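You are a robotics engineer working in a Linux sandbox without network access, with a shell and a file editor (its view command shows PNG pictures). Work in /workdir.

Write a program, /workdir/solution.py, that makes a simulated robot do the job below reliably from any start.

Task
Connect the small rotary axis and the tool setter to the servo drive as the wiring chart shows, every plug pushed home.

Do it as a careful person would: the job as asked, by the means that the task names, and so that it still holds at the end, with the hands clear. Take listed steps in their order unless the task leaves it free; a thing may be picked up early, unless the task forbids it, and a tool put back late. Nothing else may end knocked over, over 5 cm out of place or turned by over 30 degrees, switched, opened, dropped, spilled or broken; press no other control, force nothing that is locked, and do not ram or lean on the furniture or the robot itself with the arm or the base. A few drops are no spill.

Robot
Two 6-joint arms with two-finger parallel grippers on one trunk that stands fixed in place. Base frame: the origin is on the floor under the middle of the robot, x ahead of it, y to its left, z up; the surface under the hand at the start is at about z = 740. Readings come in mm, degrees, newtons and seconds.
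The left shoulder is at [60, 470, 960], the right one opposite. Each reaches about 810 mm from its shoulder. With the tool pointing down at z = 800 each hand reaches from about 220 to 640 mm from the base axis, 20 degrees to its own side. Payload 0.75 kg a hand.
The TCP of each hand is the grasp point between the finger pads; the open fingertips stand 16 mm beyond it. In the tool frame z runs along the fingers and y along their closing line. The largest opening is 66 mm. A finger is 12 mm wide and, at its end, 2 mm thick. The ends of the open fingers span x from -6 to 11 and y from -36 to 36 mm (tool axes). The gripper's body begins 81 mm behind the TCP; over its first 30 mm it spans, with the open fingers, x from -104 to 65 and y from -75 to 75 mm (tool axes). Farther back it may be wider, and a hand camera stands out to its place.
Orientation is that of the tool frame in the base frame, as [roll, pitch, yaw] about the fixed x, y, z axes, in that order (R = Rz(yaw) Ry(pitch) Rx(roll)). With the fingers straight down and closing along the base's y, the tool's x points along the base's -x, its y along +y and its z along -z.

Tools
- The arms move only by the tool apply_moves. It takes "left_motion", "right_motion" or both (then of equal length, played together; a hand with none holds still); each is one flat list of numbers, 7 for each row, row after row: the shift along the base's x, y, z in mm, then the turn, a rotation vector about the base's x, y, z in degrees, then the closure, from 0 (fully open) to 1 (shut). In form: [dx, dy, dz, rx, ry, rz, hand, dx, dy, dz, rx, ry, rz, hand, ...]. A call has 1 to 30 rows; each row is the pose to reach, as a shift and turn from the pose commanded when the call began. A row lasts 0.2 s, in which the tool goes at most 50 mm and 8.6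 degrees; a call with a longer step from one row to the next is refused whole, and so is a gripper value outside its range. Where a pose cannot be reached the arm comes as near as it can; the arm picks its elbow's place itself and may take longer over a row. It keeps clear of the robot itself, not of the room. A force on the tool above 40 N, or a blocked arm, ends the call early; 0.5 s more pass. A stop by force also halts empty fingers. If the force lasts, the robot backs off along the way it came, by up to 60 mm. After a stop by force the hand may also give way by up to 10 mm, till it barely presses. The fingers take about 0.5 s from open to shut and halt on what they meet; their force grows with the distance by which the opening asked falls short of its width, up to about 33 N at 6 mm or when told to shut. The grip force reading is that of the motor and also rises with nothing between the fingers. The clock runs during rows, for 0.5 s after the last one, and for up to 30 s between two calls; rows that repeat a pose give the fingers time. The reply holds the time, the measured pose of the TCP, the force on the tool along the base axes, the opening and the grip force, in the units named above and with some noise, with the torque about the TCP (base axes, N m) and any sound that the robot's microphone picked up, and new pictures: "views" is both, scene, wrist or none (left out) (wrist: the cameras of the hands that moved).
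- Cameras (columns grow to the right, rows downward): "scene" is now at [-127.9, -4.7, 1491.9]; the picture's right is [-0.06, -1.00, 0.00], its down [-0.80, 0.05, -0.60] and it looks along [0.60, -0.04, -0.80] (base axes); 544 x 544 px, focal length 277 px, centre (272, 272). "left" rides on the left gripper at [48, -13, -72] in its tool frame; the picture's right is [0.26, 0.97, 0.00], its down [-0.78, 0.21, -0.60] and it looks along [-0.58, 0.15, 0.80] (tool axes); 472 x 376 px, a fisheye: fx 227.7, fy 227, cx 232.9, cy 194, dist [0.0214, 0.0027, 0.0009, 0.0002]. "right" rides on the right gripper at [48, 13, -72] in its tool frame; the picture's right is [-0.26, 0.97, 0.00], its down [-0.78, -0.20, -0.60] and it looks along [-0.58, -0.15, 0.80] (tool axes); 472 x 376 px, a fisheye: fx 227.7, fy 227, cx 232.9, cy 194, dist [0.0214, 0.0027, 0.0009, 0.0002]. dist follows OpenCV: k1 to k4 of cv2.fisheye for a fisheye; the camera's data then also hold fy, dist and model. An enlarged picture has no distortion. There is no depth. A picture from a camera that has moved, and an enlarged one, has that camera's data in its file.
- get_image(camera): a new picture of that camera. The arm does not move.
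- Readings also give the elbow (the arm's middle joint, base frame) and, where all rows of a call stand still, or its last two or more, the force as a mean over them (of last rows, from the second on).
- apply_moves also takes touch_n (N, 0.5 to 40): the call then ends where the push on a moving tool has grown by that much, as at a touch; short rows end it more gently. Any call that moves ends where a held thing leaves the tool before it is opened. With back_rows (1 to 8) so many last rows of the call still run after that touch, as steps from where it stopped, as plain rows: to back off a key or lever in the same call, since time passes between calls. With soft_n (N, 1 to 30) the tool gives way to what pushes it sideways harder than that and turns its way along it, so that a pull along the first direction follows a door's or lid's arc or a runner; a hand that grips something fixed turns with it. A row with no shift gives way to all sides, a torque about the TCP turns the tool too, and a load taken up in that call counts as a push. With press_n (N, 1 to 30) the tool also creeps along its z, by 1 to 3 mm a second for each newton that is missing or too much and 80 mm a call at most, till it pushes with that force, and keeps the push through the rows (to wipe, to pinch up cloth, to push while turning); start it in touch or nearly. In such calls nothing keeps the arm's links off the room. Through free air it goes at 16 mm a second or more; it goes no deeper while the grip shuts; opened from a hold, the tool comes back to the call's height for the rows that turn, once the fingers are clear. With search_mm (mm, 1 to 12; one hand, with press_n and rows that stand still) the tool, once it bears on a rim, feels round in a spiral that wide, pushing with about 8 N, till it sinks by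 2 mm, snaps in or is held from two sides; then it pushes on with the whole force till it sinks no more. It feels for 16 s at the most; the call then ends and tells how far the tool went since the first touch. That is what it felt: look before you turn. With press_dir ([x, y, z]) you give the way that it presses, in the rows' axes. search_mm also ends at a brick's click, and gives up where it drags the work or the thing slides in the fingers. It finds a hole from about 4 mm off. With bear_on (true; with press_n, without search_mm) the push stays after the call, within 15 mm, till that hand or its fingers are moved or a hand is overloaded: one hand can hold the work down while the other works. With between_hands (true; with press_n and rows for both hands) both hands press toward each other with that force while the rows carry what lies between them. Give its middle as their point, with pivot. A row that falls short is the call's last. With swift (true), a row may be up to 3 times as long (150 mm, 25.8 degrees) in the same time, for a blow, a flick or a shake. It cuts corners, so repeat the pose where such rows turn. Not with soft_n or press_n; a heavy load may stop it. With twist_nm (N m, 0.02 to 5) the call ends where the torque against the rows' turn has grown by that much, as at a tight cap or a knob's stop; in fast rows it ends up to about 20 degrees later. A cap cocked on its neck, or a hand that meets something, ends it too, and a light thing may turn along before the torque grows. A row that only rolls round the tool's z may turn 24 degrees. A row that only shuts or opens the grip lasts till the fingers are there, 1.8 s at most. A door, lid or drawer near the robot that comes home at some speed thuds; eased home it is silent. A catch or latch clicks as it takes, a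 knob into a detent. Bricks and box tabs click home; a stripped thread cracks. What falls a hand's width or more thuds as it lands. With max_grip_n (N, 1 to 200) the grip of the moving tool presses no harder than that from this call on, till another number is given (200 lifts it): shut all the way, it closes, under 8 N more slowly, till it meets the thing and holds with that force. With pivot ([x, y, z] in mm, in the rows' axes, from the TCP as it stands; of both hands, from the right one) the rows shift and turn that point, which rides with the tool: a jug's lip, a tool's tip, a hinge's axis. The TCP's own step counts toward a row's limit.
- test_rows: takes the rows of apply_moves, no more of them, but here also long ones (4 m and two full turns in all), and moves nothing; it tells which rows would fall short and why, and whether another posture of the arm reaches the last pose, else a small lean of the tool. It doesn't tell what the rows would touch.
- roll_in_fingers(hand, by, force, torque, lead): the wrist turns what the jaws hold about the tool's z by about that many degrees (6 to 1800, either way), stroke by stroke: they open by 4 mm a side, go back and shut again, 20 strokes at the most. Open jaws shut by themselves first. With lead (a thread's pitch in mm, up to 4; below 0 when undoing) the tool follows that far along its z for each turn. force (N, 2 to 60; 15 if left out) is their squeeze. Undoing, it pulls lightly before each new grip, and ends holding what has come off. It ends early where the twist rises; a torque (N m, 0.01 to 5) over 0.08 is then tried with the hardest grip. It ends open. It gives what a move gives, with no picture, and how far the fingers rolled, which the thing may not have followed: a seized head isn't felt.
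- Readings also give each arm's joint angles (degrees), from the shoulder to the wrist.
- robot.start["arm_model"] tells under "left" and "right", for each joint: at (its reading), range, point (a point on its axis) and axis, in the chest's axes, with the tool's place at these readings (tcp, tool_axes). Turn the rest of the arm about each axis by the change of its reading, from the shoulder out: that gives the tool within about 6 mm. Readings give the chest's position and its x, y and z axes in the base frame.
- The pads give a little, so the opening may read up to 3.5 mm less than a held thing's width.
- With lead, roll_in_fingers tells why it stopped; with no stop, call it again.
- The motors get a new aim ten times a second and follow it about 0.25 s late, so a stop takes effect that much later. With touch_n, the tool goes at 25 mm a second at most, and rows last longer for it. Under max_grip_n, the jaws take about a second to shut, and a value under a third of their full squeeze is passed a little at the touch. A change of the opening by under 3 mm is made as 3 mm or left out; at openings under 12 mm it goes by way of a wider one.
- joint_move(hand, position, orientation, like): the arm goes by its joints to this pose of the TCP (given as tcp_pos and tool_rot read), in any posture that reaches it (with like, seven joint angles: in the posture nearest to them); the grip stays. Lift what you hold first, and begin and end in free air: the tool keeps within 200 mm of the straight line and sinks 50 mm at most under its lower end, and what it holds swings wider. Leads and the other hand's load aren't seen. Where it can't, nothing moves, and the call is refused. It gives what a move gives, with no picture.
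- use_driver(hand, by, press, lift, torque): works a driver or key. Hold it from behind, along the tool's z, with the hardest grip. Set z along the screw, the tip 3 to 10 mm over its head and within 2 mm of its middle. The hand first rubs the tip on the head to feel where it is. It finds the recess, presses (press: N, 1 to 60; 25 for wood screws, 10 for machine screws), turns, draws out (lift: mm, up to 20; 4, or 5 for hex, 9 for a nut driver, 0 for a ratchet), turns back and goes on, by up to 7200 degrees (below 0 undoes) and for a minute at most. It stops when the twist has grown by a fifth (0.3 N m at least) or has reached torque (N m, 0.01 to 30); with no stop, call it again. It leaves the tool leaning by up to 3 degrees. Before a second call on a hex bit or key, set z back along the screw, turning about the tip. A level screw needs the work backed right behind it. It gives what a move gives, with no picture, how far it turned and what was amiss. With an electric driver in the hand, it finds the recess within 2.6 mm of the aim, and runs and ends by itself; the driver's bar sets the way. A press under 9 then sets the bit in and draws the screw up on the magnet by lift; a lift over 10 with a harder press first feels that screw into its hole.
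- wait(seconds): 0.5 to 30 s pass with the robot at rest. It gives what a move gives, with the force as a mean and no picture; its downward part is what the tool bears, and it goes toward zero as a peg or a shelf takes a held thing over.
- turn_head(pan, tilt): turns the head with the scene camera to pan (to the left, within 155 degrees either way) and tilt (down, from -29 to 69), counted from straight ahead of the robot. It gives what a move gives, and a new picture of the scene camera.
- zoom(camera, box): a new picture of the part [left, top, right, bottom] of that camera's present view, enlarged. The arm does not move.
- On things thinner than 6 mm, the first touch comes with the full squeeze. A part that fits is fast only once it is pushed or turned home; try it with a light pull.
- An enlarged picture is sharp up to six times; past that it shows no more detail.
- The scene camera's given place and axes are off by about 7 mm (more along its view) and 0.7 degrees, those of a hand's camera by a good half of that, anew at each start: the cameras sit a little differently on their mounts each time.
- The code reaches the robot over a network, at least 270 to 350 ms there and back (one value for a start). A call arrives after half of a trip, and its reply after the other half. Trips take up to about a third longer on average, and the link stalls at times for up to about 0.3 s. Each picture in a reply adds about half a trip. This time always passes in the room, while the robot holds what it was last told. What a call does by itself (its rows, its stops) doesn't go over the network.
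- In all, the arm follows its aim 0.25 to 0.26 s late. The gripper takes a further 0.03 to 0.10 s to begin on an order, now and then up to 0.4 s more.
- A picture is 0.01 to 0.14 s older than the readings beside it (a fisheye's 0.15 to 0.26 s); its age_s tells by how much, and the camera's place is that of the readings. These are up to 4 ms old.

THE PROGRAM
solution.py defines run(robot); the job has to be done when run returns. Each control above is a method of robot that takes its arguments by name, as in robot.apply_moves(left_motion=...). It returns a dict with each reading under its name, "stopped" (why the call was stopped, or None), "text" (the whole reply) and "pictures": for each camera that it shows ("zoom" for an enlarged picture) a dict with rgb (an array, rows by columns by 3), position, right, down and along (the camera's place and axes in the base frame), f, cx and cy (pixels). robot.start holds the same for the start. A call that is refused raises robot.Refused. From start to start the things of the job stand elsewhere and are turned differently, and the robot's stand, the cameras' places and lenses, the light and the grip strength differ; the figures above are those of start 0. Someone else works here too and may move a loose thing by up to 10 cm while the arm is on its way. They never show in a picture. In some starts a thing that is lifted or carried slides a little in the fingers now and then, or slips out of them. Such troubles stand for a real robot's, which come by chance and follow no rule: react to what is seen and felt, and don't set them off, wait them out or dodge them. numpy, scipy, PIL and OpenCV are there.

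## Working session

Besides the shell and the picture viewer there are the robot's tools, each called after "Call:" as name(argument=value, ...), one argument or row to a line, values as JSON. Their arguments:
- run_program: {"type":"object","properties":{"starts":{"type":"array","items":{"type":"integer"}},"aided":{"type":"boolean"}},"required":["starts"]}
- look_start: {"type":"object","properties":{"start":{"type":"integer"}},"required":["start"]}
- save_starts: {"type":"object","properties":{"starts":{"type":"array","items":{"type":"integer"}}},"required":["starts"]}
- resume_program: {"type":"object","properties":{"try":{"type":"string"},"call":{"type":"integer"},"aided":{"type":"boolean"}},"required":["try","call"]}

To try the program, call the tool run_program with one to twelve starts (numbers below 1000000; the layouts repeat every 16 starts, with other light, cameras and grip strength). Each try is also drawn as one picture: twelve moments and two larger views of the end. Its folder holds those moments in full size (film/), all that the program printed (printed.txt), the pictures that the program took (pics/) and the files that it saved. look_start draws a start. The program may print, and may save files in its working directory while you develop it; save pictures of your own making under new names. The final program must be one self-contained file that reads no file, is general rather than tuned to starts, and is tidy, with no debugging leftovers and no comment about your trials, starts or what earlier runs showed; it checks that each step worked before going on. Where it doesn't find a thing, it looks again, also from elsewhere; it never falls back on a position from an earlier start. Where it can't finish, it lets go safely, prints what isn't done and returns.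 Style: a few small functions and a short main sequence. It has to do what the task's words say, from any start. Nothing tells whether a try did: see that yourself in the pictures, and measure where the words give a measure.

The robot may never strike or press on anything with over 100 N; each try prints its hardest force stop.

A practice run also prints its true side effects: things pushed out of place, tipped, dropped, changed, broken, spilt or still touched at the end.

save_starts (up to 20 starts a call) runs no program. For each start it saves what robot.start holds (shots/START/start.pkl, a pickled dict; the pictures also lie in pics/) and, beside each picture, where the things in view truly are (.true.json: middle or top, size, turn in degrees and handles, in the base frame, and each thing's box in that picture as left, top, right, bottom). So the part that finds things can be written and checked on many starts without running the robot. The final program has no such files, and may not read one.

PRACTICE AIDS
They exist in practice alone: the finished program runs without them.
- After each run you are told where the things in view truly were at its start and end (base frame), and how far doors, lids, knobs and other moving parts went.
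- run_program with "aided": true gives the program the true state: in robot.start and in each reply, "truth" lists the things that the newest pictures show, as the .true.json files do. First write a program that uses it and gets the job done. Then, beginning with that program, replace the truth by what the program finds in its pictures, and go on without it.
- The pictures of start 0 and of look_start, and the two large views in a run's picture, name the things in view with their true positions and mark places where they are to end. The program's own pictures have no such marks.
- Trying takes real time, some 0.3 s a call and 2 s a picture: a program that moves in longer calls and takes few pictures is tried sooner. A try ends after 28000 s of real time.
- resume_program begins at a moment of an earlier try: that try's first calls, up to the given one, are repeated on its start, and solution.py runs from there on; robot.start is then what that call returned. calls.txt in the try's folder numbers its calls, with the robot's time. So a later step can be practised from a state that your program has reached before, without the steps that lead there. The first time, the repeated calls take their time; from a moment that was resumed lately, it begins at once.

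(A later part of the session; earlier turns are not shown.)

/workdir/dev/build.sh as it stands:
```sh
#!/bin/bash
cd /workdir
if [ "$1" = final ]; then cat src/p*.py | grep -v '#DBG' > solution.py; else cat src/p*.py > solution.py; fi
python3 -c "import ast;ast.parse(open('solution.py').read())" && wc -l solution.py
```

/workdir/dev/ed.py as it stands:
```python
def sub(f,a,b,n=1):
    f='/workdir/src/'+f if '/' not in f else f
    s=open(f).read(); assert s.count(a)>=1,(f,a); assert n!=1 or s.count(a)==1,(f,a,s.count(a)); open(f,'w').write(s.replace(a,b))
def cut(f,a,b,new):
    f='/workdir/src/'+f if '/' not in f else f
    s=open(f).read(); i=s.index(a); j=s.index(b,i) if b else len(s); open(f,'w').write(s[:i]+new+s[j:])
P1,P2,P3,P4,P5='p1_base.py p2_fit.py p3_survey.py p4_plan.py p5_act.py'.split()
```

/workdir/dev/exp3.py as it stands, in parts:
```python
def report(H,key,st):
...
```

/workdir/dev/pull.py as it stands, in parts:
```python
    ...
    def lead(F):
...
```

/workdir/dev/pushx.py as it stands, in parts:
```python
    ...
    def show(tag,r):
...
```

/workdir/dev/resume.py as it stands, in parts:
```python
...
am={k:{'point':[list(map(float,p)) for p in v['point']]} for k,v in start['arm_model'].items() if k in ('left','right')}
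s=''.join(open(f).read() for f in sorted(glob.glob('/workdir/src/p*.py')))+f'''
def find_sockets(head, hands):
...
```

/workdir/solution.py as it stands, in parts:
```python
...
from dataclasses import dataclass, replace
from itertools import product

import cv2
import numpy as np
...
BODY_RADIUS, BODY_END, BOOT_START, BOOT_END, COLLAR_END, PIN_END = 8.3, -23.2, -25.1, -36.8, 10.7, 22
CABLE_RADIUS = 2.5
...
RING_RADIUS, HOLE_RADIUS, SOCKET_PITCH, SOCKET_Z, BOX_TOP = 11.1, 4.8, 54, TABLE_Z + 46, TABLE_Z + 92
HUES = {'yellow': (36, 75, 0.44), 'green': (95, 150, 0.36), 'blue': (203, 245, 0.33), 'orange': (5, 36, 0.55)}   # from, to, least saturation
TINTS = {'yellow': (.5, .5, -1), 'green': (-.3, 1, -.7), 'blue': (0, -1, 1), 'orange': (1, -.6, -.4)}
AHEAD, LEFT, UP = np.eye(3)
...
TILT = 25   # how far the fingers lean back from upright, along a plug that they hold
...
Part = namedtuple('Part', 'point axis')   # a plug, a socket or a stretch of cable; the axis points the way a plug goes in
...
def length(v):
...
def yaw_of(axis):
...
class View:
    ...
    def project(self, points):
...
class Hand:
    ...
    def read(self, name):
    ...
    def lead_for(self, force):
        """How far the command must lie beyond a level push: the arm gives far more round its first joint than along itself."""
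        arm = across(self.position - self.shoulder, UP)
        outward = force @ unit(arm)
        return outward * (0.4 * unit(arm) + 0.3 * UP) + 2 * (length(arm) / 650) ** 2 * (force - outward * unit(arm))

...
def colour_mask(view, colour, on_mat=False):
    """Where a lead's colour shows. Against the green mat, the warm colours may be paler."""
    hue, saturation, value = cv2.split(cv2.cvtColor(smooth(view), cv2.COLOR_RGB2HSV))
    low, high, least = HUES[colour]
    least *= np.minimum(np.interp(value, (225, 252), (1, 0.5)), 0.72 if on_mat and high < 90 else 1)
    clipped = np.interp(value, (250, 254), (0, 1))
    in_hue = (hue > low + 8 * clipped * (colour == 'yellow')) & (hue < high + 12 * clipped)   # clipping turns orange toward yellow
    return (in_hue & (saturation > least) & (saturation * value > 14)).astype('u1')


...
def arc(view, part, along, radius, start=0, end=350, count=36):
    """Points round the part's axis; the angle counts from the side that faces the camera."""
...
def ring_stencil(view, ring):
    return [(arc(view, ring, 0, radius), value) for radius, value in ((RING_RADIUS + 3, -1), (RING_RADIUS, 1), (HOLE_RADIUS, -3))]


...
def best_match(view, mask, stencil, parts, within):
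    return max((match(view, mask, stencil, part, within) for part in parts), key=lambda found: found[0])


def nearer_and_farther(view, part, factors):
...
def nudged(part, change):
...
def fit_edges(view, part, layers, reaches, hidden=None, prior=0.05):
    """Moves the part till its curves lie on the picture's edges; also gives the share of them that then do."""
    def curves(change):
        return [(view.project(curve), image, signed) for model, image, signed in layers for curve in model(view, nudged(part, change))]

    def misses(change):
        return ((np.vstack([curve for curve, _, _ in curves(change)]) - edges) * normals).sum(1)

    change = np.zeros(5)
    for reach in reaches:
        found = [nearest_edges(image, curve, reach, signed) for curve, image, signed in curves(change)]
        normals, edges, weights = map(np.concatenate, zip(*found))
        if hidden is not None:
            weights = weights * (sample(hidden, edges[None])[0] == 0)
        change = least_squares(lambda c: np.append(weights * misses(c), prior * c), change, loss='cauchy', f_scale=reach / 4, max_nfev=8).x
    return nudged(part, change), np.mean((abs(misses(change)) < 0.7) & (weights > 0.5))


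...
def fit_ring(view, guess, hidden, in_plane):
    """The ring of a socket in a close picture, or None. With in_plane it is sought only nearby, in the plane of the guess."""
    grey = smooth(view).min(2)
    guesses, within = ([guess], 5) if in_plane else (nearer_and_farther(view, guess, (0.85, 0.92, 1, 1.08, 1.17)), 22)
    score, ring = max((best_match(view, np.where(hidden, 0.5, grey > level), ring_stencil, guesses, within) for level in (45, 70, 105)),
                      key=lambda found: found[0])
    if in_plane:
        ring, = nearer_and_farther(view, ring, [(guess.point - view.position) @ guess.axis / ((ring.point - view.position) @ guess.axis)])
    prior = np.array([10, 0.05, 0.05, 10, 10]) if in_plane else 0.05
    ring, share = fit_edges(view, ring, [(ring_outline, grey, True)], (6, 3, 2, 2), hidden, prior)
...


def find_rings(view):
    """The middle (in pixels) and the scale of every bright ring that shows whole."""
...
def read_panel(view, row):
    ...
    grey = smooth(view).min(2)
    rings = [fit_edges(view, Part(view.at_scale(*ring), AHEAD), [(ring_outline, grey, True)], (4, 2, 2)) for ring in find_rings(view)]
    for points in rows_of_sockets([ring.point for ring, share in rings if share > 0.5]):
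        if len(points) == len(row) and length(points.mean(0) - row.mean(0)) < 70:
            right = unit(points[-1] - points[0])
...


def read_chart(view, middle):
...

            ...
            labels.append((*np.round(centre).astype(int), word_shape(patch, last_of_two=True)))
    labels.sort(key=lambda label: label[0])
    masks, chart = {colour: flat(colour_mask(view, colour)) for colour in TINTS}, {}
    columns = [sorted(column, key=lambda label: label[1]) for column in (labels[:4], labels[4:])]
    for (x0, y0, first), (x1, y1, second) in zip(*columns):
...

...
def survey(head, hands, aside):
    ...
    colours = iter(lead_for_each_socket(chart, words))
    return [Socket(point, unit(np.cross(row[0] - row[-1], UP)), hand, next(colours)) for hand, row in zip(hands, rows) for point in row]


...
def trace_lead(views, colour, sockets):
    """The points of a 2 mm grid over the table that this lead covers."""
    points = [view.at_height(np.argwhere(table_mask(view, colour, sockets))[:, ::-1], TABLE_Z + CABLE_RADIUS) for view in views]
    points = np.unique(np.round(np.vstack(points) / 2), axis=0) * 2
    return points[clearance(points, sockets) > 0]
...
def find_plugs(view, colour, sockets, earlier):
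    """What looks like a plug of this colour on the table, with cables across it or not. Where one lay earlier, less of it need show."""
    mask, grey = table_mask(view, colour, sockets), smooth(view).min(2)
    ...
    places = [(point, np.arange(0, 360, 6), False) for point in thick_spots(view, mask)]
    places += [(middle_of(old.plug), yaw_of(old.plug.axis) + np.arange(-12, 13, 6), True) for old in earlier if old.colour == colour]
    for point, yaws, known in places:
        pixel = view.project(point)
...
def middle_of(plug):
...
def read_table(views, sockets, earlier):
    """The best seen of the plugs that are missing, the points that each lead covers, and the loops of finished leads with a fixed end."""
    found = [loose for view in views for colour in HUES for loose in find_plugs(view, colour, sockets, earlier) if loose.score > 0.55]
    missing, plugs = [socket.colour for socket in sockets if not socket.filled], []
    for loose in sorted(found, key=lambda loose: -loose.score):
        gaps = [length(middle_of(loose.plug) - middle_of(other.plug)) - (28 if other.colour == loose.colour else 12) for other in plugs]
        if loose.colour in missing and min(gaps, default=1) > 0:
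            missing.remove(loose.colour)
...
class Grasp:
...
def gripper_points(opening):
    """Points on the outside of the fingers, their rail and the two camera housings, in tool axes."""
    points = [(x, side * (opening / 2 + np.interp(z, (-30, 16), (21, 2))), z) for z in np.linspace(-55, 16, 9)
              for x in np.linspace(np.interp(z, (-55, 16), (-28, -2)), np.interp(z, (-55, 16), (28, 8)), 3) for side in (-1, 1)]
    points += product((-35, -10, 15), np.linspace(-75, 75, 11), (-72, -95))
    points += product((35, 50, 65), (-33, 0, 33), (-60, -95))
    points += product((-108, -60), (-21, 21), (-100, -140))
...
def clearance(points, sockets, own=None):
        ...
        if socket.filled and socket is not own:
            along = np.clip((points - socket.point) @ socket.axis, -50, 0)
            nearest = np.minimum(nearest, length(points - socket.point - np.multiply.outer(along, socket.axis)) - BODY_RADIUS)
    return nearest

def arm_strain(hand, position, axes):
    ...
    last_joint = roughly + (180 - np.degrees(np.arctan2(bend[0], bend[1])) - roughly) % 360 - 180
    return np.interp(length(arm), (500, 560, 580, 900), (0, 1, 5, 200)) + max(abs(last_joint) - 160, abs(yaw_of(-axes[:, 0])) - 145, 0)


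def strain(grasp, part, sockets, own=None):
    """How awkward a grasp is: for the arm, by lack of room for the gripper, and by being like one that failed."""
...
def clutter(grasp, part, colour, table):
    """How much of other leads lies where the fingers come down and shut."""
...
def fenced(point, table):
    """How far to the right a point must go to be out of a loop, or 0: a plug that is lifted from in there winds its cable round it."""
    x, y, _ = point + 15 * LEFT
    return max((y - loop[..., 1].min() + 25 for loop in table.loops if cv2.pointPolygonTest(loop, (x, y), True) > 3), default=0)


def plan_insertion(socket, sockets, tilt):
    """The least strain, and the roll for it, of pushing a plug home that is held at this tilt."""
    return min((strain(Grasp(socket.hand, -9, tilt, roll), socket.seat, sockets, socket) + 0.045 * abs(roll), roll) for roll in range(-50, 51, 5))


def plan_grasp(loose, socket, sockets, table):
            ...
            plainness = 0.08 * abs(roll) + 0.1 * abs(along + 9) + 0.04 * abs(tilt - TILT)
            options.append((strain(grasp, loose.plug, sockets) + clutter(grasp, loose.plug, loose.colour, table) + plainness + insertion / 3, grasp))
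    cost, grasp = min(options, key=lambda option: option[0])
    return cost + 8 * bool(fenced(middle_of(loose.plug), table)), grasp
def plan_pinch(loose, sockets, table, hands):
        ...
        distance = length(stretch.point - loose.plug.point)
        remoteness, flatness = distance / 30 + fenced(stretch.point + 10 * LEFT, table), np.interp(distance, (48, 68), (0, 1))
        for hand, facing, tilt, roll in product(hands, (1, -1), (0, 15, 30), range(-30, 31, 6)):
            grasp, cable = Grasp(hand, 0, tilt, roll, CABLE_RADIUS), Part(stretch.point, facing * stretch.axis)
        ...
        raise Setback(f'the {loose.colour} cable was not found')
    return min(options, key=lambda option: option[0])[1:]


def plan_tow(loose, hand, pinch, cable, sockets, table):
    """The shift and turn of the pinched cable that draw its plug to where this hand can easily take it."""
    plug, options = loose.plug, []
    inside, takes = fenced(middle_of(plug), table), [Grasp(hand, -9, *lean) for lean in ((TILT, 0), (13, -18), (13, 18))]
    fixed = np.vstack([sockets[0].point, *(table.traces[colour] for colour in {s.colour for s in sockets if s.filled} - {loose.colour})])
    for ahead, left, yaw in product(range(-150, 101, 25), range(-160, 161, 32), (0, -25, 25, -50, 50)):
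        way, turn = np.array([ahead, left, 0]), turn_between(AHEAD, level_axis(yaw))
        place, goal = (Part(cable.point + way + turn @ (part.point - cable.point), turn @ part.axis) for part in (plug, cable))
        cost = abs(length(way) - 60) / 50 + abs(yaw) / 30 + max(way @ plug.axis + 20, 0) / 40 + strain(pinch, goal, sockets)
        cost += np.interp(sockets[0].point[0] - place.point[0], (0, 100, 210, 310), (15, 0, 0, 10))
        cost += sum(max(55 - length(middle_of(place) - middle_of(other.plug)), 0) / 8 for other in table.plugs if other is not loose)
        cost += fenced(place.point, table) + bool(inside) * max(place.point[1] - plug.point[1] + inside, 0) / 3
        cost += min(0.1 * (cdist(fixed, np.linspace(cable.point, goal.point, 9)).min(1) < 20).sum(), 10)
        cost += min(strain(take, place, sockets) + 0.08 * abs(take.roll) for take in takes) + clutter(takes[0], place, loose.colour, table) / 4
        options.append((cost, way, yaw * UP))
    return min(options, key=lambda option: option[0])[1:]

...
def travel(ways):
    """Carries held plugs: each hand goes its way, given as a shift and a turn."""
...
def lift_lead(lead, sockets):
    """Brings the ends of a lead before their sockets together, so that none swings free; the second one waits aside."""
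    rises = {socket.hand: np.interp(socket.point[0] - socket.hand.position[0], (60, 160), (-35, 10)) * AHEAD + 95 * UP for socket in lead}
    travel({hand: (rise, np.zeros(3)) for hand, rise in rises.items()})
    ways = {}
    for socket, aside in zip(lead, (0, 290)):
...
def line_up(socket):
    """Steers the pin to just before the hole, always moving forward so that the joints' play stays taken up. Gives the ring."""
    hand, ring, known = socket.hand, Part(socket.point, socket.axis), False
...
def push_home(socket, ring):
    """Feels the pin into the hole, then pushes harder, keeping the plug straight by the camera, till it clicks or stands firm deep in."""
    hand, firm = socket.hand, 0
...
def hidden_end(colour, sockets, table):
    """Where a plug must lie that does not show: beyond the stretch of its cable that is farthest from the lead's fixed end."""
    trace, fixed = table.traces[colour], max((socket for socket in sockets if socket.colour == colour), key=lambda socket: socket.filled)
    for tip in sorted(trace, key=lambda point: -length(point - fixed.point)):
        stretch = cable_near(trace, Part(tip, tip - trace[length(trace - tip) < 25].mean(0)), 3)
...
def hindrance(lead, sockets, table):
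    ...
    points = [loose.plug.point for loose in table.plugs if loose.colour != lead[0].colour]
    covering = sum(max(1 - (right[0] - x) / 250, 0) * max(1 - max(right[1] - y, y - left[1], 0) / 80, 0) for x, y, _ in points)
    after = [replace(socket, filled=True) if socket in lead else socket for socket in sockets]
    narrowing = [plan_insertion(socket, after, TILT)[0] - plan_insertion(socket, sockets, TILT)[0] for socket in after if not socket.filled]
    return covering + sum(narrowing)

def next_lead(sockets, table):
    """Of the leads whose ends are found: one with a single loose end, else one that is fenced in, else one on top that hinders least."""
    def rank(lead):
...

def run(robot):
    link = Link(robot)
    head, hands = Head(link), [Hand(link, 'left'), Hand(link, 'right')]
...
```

```bash
cd /workdir; cp -r src dev/src_035; cp solution.py dev/final_before_wrap.py; awk 'length>120 && length<=125 {print FNR": "length": "$0}' solution.py
```

```text
33: 122: Part = namedtuple('Part', 'point axis')   # a plug, a socket or a stretch of cable; the axis points the way a plug goes in
259: 125:     return part.point + along * part.axis + radius * (np.cos(angles) * facing + np.sin(angles) * np.cross(part.axis, facing))
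417: 124:                 if abs(cv2.contourArea(outlines[parent]) / area - 1) < 0.04 and 0.12 < cv2.contourArea(hole) / area < 0.35 \
443: 125:         inner, outer = (view.project(arc(view, plug, along, RING_RADIUS + margin, count=72))[None] for margin in (-0.6, 0.6))
452: 123:     points = [p for p in sorted(points, key=lambda p: -p[1]) if any(abs(length(p - q) - SOCKET_PITCH) < 5 for q in points)]
479: 122:     """Light lettering on a dark patch, cropped and scaled so that the dot product of two of them tells their likeness."""
670: 124:     traces, colours = {colour: trace_lead(views, colour, sockets) for colour in HUES}, [socket.colour for socket in sockets]
753: 122:     offsets = np.vstack([table.traces[other] for other in HUES if other != colour]) - part.point - grasp.along * part.axis
804: 121:     inside, takes = fenced(middle_of(plug), table), [Grasp(hand, -9, *lean) for lean in ((TILT, 0), (13, -18), (13, 18))]
809: 124:         cost = abs(length(way) - 60) / 50 + abs(yaw) / 30 + max(way @ plug.axis + 20, 0) / 40 + strain(pinch, goal, sockets)
1077: 124:     return sorted((loose for loose in table.plugs if loose.colour == lead[0].colour), key=lambda loose: loose.plug.point[1])
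1095: 122:     """How much the lead, once it is in, would lie over the other loose plugs and narrow the room at the other sockets."""
1213: 121:     left_over = [f'socket {k} from the left ({socket.colour})' for k, socket in enumerate(sockets, 1) if not socket.home]
```

```bash
cd /workdir; cat > dev/wrap.py <<'E'
import sys,glob
files={f:open(f).read() for f in sorted(glob.glob('/workdir/src/p*.py'))}
def sub(a,b):
    hits=[f for f in files if a in files[f]]
    assert len(hits)==1 and files[hits[0]].count(a)==1,(a,hits)
    files[hits[0]]=files[hits[0]].replace(a,b)
sub("""HUES = {'yellow': (36, 75, 0.44), 'green': (95, 150, 0.36), 'blue': (203, 245, 0.33), 'orange': (5, 36, 0.55)}   # from, to, least saturation""",
"""# For each lead's colour: its range of hue with the least saturation, and a mix of channels in which it stands out.
HUES = {'yellow': (36, 75, 0.44), 'green': (95, 150, 0.36), 'blue': (203, 245, 0.33), 'orange': (5, 36, 0.55)}""")
sub("# a plug, a socket or a stretch of cable; the axis points the way a plug goes in","# a plug, socket or stretch of cable; the axis points the way a plug goes in")
sub('"""How far the command must lie beyond a level push: the arm gives far more round its first joint than along itself."""','"""How far the command must lie beyond a level push: the arm gives most round its first joint."""')
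sub("""    clipped = np.interp(value, (250, 254), (0, 1))
    in_hue = (hue > low + 8 * clipped * (colour == 'yellow')) & (hue < high + 12 * clipped)   # clipping turns orange toward yellow
""","""    clipped = np.interp(value, (250, 254), (0, 1))   # clipping turns orange toward yellow
    in_hue = (hue > low + 8 * clipped * (colour == 'yellow')) & (hue < high + 12 * clipped)
""")
sub("""    return part.point + along * part.axis + radius * (np.cos(angles) * facing + np.sin(angles) * np.cross(part.axis, facing))
""","""    outward = np.cos(angles) * facing + np.sin(angles) * np.cross(part.axis, facing)
    return part.point + along * part.axis + radius * outward
""")
sub("""    return [(arc(view, ring, 0, radius), value) for radius, value in ((RING_RADIUS + 3, -1), (RING_RADIUS, 1), (HOLE_RADIUS, -3))]
""","""    discs = (RING_RADIUS + 3, -1), (RING_RADIUS, 1), (HOLE_RADIUS, -3)
    return [(arc(view, ring, 0, radius), value) for radius, value in discs]
""")
sub("""        return [(view.project(curve), image, signed) for model, image, signed in layers for curve in model(view, nudged(part, change))]
""","""        return [(view.project(curve), image, signed)
                for model, image, signed in layers for curve in model(view, nudged(part, change))]
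""")
sub("""change, loss='cauchy', f_scale=reach / 4, max_nfev=8).x""","""change,
                               loss='cauchy', f_scale=reach / 4, max_nfev=8).x""")
sub('"""The ring of a socket in a close picture, or None. With in_plane it is sought only nearby, in the plane of the guess."""','"""The ring of a socket in a close picture, or None. With in_plane it is sought only in the plane of the guess."""')
sub("""    score, ring = max((best_match(view, np.where(hidden, 0.5, grey > level), ring_stencil, guesses, within) for level in (45, 70, 105)),
                      key=lambda found: found[0])
""","""    masks = [np.where(hidden, 0.5, grey > level) for level in (45, 70, 105)]
    score, ring = max((best_match(view, mask, ring_stencil, guesses, within) for mask in masks), key=itemgetter(0))
""")
sub("""        ring, = nearer_and_farther(view, ring, [(guess.point - view.position) @ guess.axis / ((ring.point - view.position) @ guess.axis)])
""","""        wanted, found = ((part.point - view.position) @ guess.axis for part in (guess, ring))
        ring, = nearer_and_farther(view, ring, [wanted / found])
""")
sub("key=lambda found: found[0])","key=itemgetter(0))")
sub("from itertools import product\n","from itertools import product\nfrom operator import itemgetter\n")
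sub("labels.sort(key=lambda label: label[0])","labels.sort(key=itemgetter(0))")
sub("key=lambda label: label[1])","key=itemgetter(1))")
sub("    cost, grasp = min(options, key=lambda option: option[0])","    cost, grasp = min(options, key=itemgetter(0))")
sub("""  #DBG
    return min(options, key=lambda option: option[0])[1:]


def plan_tow""","""  #DBG
    return min(options, key=itemgetter(0))[1:]


def plan_tow""")
sub("key=lambda option: option[0])[1:]","key=itemgetter(0))[1:]")
sub("""                if abs(cv2.contourArea(outlines[parent]) / area - 1) < 0.04 and 0.12 < cv2.contourArea(hole) / area < 0.35 \\
                        and all(length(middle - other) > 5 for other, _ in rings):
""","""                outer, inner = (cv2.contourArea(outline) / area for outline in (outlines[parent], hole))
                new = all(length(middle - other) > 5 for other, _ in rings)
                if abs(outer - 1) < 0.04 and 0.12 < inner < 0.35 and new:
""")
sub("""        inner, outer = (view.project(arc(view, plug, along, RING_RADIUS + margin, count=72))[None] for margin in (-0.6, 0.6))
""","""        inner, outer = (view.project(arc(view, plug, along, RING_RADIUS + margin, count=72))[None]
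                        for margin in (-0.6, 0.6))
""")
sub("""    points = [p for p in sorted(points, key=lambda p: -p[1]) if any(abs(length(p - q) - SOCKET_PITCH) < 5 for q in points)]
""","""    points = [p for p in points if any(abs(length(p - q) - SOCKET_PITCH) < 5 for q in points)]
    points.sort(key=lambda point: -point[1])
""")
sub('"""Light lettering on a dark patch, cropped and scaled so that the dot product of two of them tells their likeness."""','"""Light lettering on a dark patch, cropped and scaled so that the dot product of two tells their likeness."""')
sub("""[(ring_outline, grey, True)], (4, 2, 2)) for ring in find_rings(view)]""","""[(ring_outline, grey, True)], (4, 2, 2))
             for ring in find_rings(view)]""")
sub("""hand, next(colours)) for hand, row in zip(hands, rows) for point in row]""","""hand, next(colours))
            for hand, row in zip(hands, rows) for point in row]""")
sub("""TABLE_Z + CABLE_RADIUS) for view in views]""","""TABLE_Z + CABLE_RADIUS)
              for view in views]""")
sub('"""What looks like a plug of this colour on the table, with cables across it or not. Where one lay earlier, less of it need show."""','"""What looks like a plug of this colour on the table. Where one lay a step earlier, less of it need show."""')
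sub("""np.arange(-12, 13, 6), True) for old in earlier if old.colour == colour]""","""np.arange(-12, 13, 6), True)
               for old in earlier if old.colour == colour]""")
sub('"""The best seen of the plugs that are missing, the points that each lead covers, and the loops of finished leads with a fixed end."""','"""The plugs that are still loose, the points that each lead covers, and the loop of a lead with a fixed end."""')
sub("""for loose in find_plugs(view, colour, sockets, earlier) if loose.score > 0.55]""","""
             for loose in find_plugs(view, colour, sockets, earlier) if loose.score > 0.55]""")
sub("for colour in HUES \n","for colour in HUES\n")
sub("""(28 if other.colour == loose.colour else 12) for other in plugs]""","""(28 if other.colour == loose.colour else 12)
                for other in plugs]""")
sub("""    traces, colours = {colour: trace_lead(views, colour, sockets) for colour in HUES}, [socket.colour for socket in sockets]
""","""    traces = {colour: trace_lead(views, colour, sockets) for colour in HUES}
    colours = [socket.colour for socket in sockets]
""")
sub("""    points = [(x, side * (opening / 2 + np.interp(z, (-30, 16), (21, 2))), z) for z in np.linspace(-55, 16, 9)
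              for x in np.linspace(np.interp(z, (-55, 16), (-28, -2)), np.interp(z, (-55, 16), (28, 8)), 3) for side in (-1, 1)]
""","""    points = [(x, side * (opening / 2 + np.interp(z, (-30, 16), (21, 2))), z) for z in np.linspace(-55, 16, 9)
              for x in np.linspace(np.interp(z, (-55, 16), (-28, -2)), np.interp(z, (-55, 16), (28, 8)), 3)
              for side in (-1, 1)]
""")
sub("""            along = np.clip((points - socket.point) @ socket.axis, -50, 0)
            nearest = np.minimum(nearest, length(points - socket.point - np.multiply.outer(along, socket.axis)) - BODY_RADIUS)
""","""            along = np.multiply.outer(np.clip((points - socket.point) @ socket.axis, -50, 0), socket.axis)
            nearest = np.minimum(nearest, length(points - socket.point - along) - BODY_RADIUS)
""")
sub("""    return np.interp(length(arm), (500, 560, 580, 900), (0, 1, 5, 200)) + max(abs(last_joint) - 160, abs(yaw_of(-axes[:, 0])) - 145, 0)
""","""    stretch = np.interp(length(arm), (500, 560, 580, 900), (0, 1, 5, 200))
    return stretch + max(abs(last_joint) - 160, abs(yaw_of(-axes[:, 0])) - 145, 0)
""")
sub("""    offsets = np.vstack([table.traces[other] for other in HUES if other != colour]) - part.point - grasp.along * part.axis
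""","""    others = np.vstack([table.traces[other] for other in HUES if other != colour])
    offsets = others - part.point - grasp.along * part.axis
""")
sub('"""How far to the right a point must go to be out of a loop, or 0: a plug that is lifted from in there winds its cable round it."""','"""How far right a point must go to leave a loop, or 0: a plug lifted from in there winds its cable round it."""')
sub("""    return max((y - loop[..., 1].min() + 25 for loop in table.loops if cv2.pointPolygonTest(loop, (x, y), True) > 3), default=0)
""","""    loops = [loop for loop in table.loops if cv2.pointPolygonTest(loop, (x, y), True) > 3]
    return max((y - loop[..., 1].min() + 25 for loop in loops), default=0)
""")
sub("""    return min((strain(Grasp(socket.hand, -9, tilt, roll), socket.seat, sockets, socket) + 0.045 * abs(roll), roll) for roll in range(-50, 51, 5))
""","""    return min((strain(Grasp(socket.hand, -9, tilt, roll), socket.seat, sockets, socket) + 0.045 * abs(roll), roll)
               for roll in range(-50, 51, 5))
""")
sub("""            options.append((strain(grasp, loose.plug, sockets) + clutter(grasp, loose.plug, loose.colour, table) + plainness + insertion / 3, grasp))
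""","""            cost = strain(grasp, loose.plug, sockets) + clutter(grasp, loose.plug, loose.colour, table)
            options.append((cost + plainness + insertion / 3, grasp))
""")
sub("""        remoteness, flatness = distance / 30 + fenced(stretch.point + 10 * LEFT, table), np.interp(distance, (48, 68), (0, 1))
""","""        remoteness = distance / 30 + fenced(stretch.point + 10 * LEFT, table)
        flatness = np.interp(distance, (48, 68), (0, 1))
""")
sub("""    plug, options = loose.plug, []
    inside, takes = fenced(middle_of(plug), table), [Grasp(hand, -9, *lean) for lean in ((TILT, 0), (13, -18), (13, 18))]
    fixed = np.vstack([sockets[0].point, *(table.traces[colour] for colour in {s.colour for s in sockets if s.filled} - {loose.colour})])
""","""    plug, inside, options = loose.plug, fenced(middle_of(loose.plug), table), []
    takes = [Grasp(hand, -9, *lean) for lean in ((TILT, 0), (13, -18), (13, 18))]
    others = [middle_of(other.plug) for other in table.plugs if other is not loose]
    plugged = {socket.colour for socket in sockets if socket.filled} - {loose.colour}
    fixed = np.vstack([sockets[0].point, *(table.traces[colour] for colour in plugged)])
""")
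sub("""        place, goal = (Part(cable.point + way + turn @ (part.point - cable.point), turn @ part.axis) for part in (plug, cable))
        cost = abs(length(way) - 60) / 50 + abs(yaw) / 30 + max(way @ plug.axis + 20, 0) / 40 + strain(pinch, goal, sockets)
""","""        goal = Part(cable.point + way, turn @ cable.axis)
        place = Part(goal.point + turn @ (plug.point - cable.point), turn @ plug.axis)
        cost = abs(length(way) - 60) / 50 + abs(yaw) / 30 + max(way @ plug.axis + 20, 0) / 40
        cost += strain(pinch, goal, sockets)
""")
sub("""        cost += sum(max(55 - length(middle_of(place) - middle_of(other.plug)), 0) / 8 for other in table.plugs if other is not loose)
""","""        cost += sum(max(55 - length(middle_of(place) - other), 0) / 8 for other in others)
""")
sub("""for take in takes) + clutter(takes[0], place, loose.colour, table) / 4
""","""for take in takes)
        cost += clutter(takes[0], place, loose.colour, table) / 4
""")
sub("""    rises = {socket.hand: np.interp(socket.point[0] - socket.hand.position[0], (60, 160), (-35, 10)) * AHEAD + 95 * UP for socket in lead}
    travel({hand: (rise, np.zeros(3)) for hand, rise in rises.items()})
""","""    rooms = {socket.hand: socket.point[0] - socket.hand.position[0] for socket in lead}
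    travel({hand: ([np.interp(room, (60, 160), (-35, 10)), 0, 95], np.zeros(3)) for hand, room in rooms.items()})
""")
sub('"""Steers the pin to just before the hole, always moving forward so that the joints\' play stays taken up. Gives the ring."""','"""Steers the pin to just before the hole, always forward to keep the joints\' play taken up. Gives the ring."""')
sub('"""Feels the pin into the hole, then pushes harder, keeping the plug straight by the camera, till it clicks or stands firm deep in."""','"""Feels the pin into the hole, then pushes, keeping the plug straight, till it clicks or stands firm deep in."""')
sub("""    return sorted((loose for loose in table.plugs if loose.colour == lead[0].colour), key=lambda loose: loose.plug.point[1])
""","""    ends = [loose for loose in table.plugs if loose.colour == lead[0].colour]
    return sorted(ends, key=lambda loose: loose.plug.point[1])
""")
sub('''"""Where a plug must lie that does not show: beyond the stretch of its cable that is farthest from the lead's fixed end."""
    trace, fixed = table.traces[colour], max((socket for socket in sockets if socket.colour == colour), key=lambda socket: socket.filled)
''','''"""Where a plug must lie that does not show: beyond the stretch of its cable that is farthest from its socket."""
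    trace = table.traces[colour]
    fixed = max((socket for socket in sockets if socket.colour == colour), key=lambda socket: socket.filled)
''')
sub('"""How much the lead, once it is in, would lie over the other loose plugs and narrow the room at the other sockets."""','"""How much the lead, once in, would lie over the other loose plugs and narrow the room at the other sockets."""')
sub("""    covering = sum(max(1 - (right[0] - x) / 250, 0) * max(1 - max(right[1] - y, y - left[1], 0) / 80, 0) for x, y, _ in points)
""","""    covering = sum(max(1 - (right[0] - x) / 250, 0) * max(1 - max(right[1] - y, y - left[1], 0) / 80, 0)
                   for x, y, _ in points)
""")
sub("""plan_insertion(socket, sockets, TILT)[0] for socket in after if not socket.filled]""","""plan_insertion(socket, sockets, TILT)[0]
                 for socket in after if not socket.filled]""")
sub('"""Of the leads whose ends are found: one with a single loose end, else one that is fenced in, else one on top that hinders least."""','"""Of the leads whose ends show: one with a single loose end, else one fenced in, else the least hindering on top."""')
sub("""    left_over = [f'socket {k} from the left ({socket.colour})' for k, socket in enumerate(sockets, 1) if not socket.home]
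    print('Not done: ' + (', '.join(left_over) or 'nothing is plugged in') if left_over or not sockets else 'All seven plugs are home.')
""","""    print(report(sockets))
""")
sub("""def run(robot):
    link = Link""","""def report(sockets):
    if not sockets:
        return 'Not done: nothing is plugged in.'
    left = [f'socket {k} from the left ({socket.colour})' for k, socket in enumerate(sockets, 1) if not socket.home]
    return 'Not done: ' + ', '.join(left) if left else 'All seven plugs are home.'


def run(robot):
    link = Link""")
for f,s in files.items(): open(f,'w').write(s)
E
python3 dev/wrap.py && dev/build.sh final; awk 'length>120 {print FNR": "length": "$0}' solution.py
```

```text
1253 solution.py
1138: 121:     """Of the leads whose ends show: one with a single loose end, else one fenced in, else the least hindering on top."""
```

```bash
cd /workdir; python3 - <<'E'
import sys; sys.path.insert(0,'dev')
from ed import *
sub(P5,"Of the leads whose ends show: one with a single loose end, else one fenced in, else the least hindering on top.","Of the leads whose ends show: one with a single loose end, else one fenced in, else the handiest on top.")
E
dev/build.sh; timeout 500 python3 dev/t38.py 033_75:0-1 2>&1 | tail -30 | cut -c1-200
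```

```text
1305 solution.py
033_75:0 b92 b91 g92 g92 o91 o92 y82 yellow [0 1 1 1 0.] green [0 2 1 1 1.9] blue [0 2 1 0 1.6] orange [0 2 1 0 1.6] -> yellow  WAY 
033_75:1 b101 b102 g102 g101 o102 o102 y90 yellow [0 1 1 1 0.] green [0 2 1 1 1.5] blue [0 2 1 0 1.] orange [0 2 1 0 1.] -> yellow  WAY 
```

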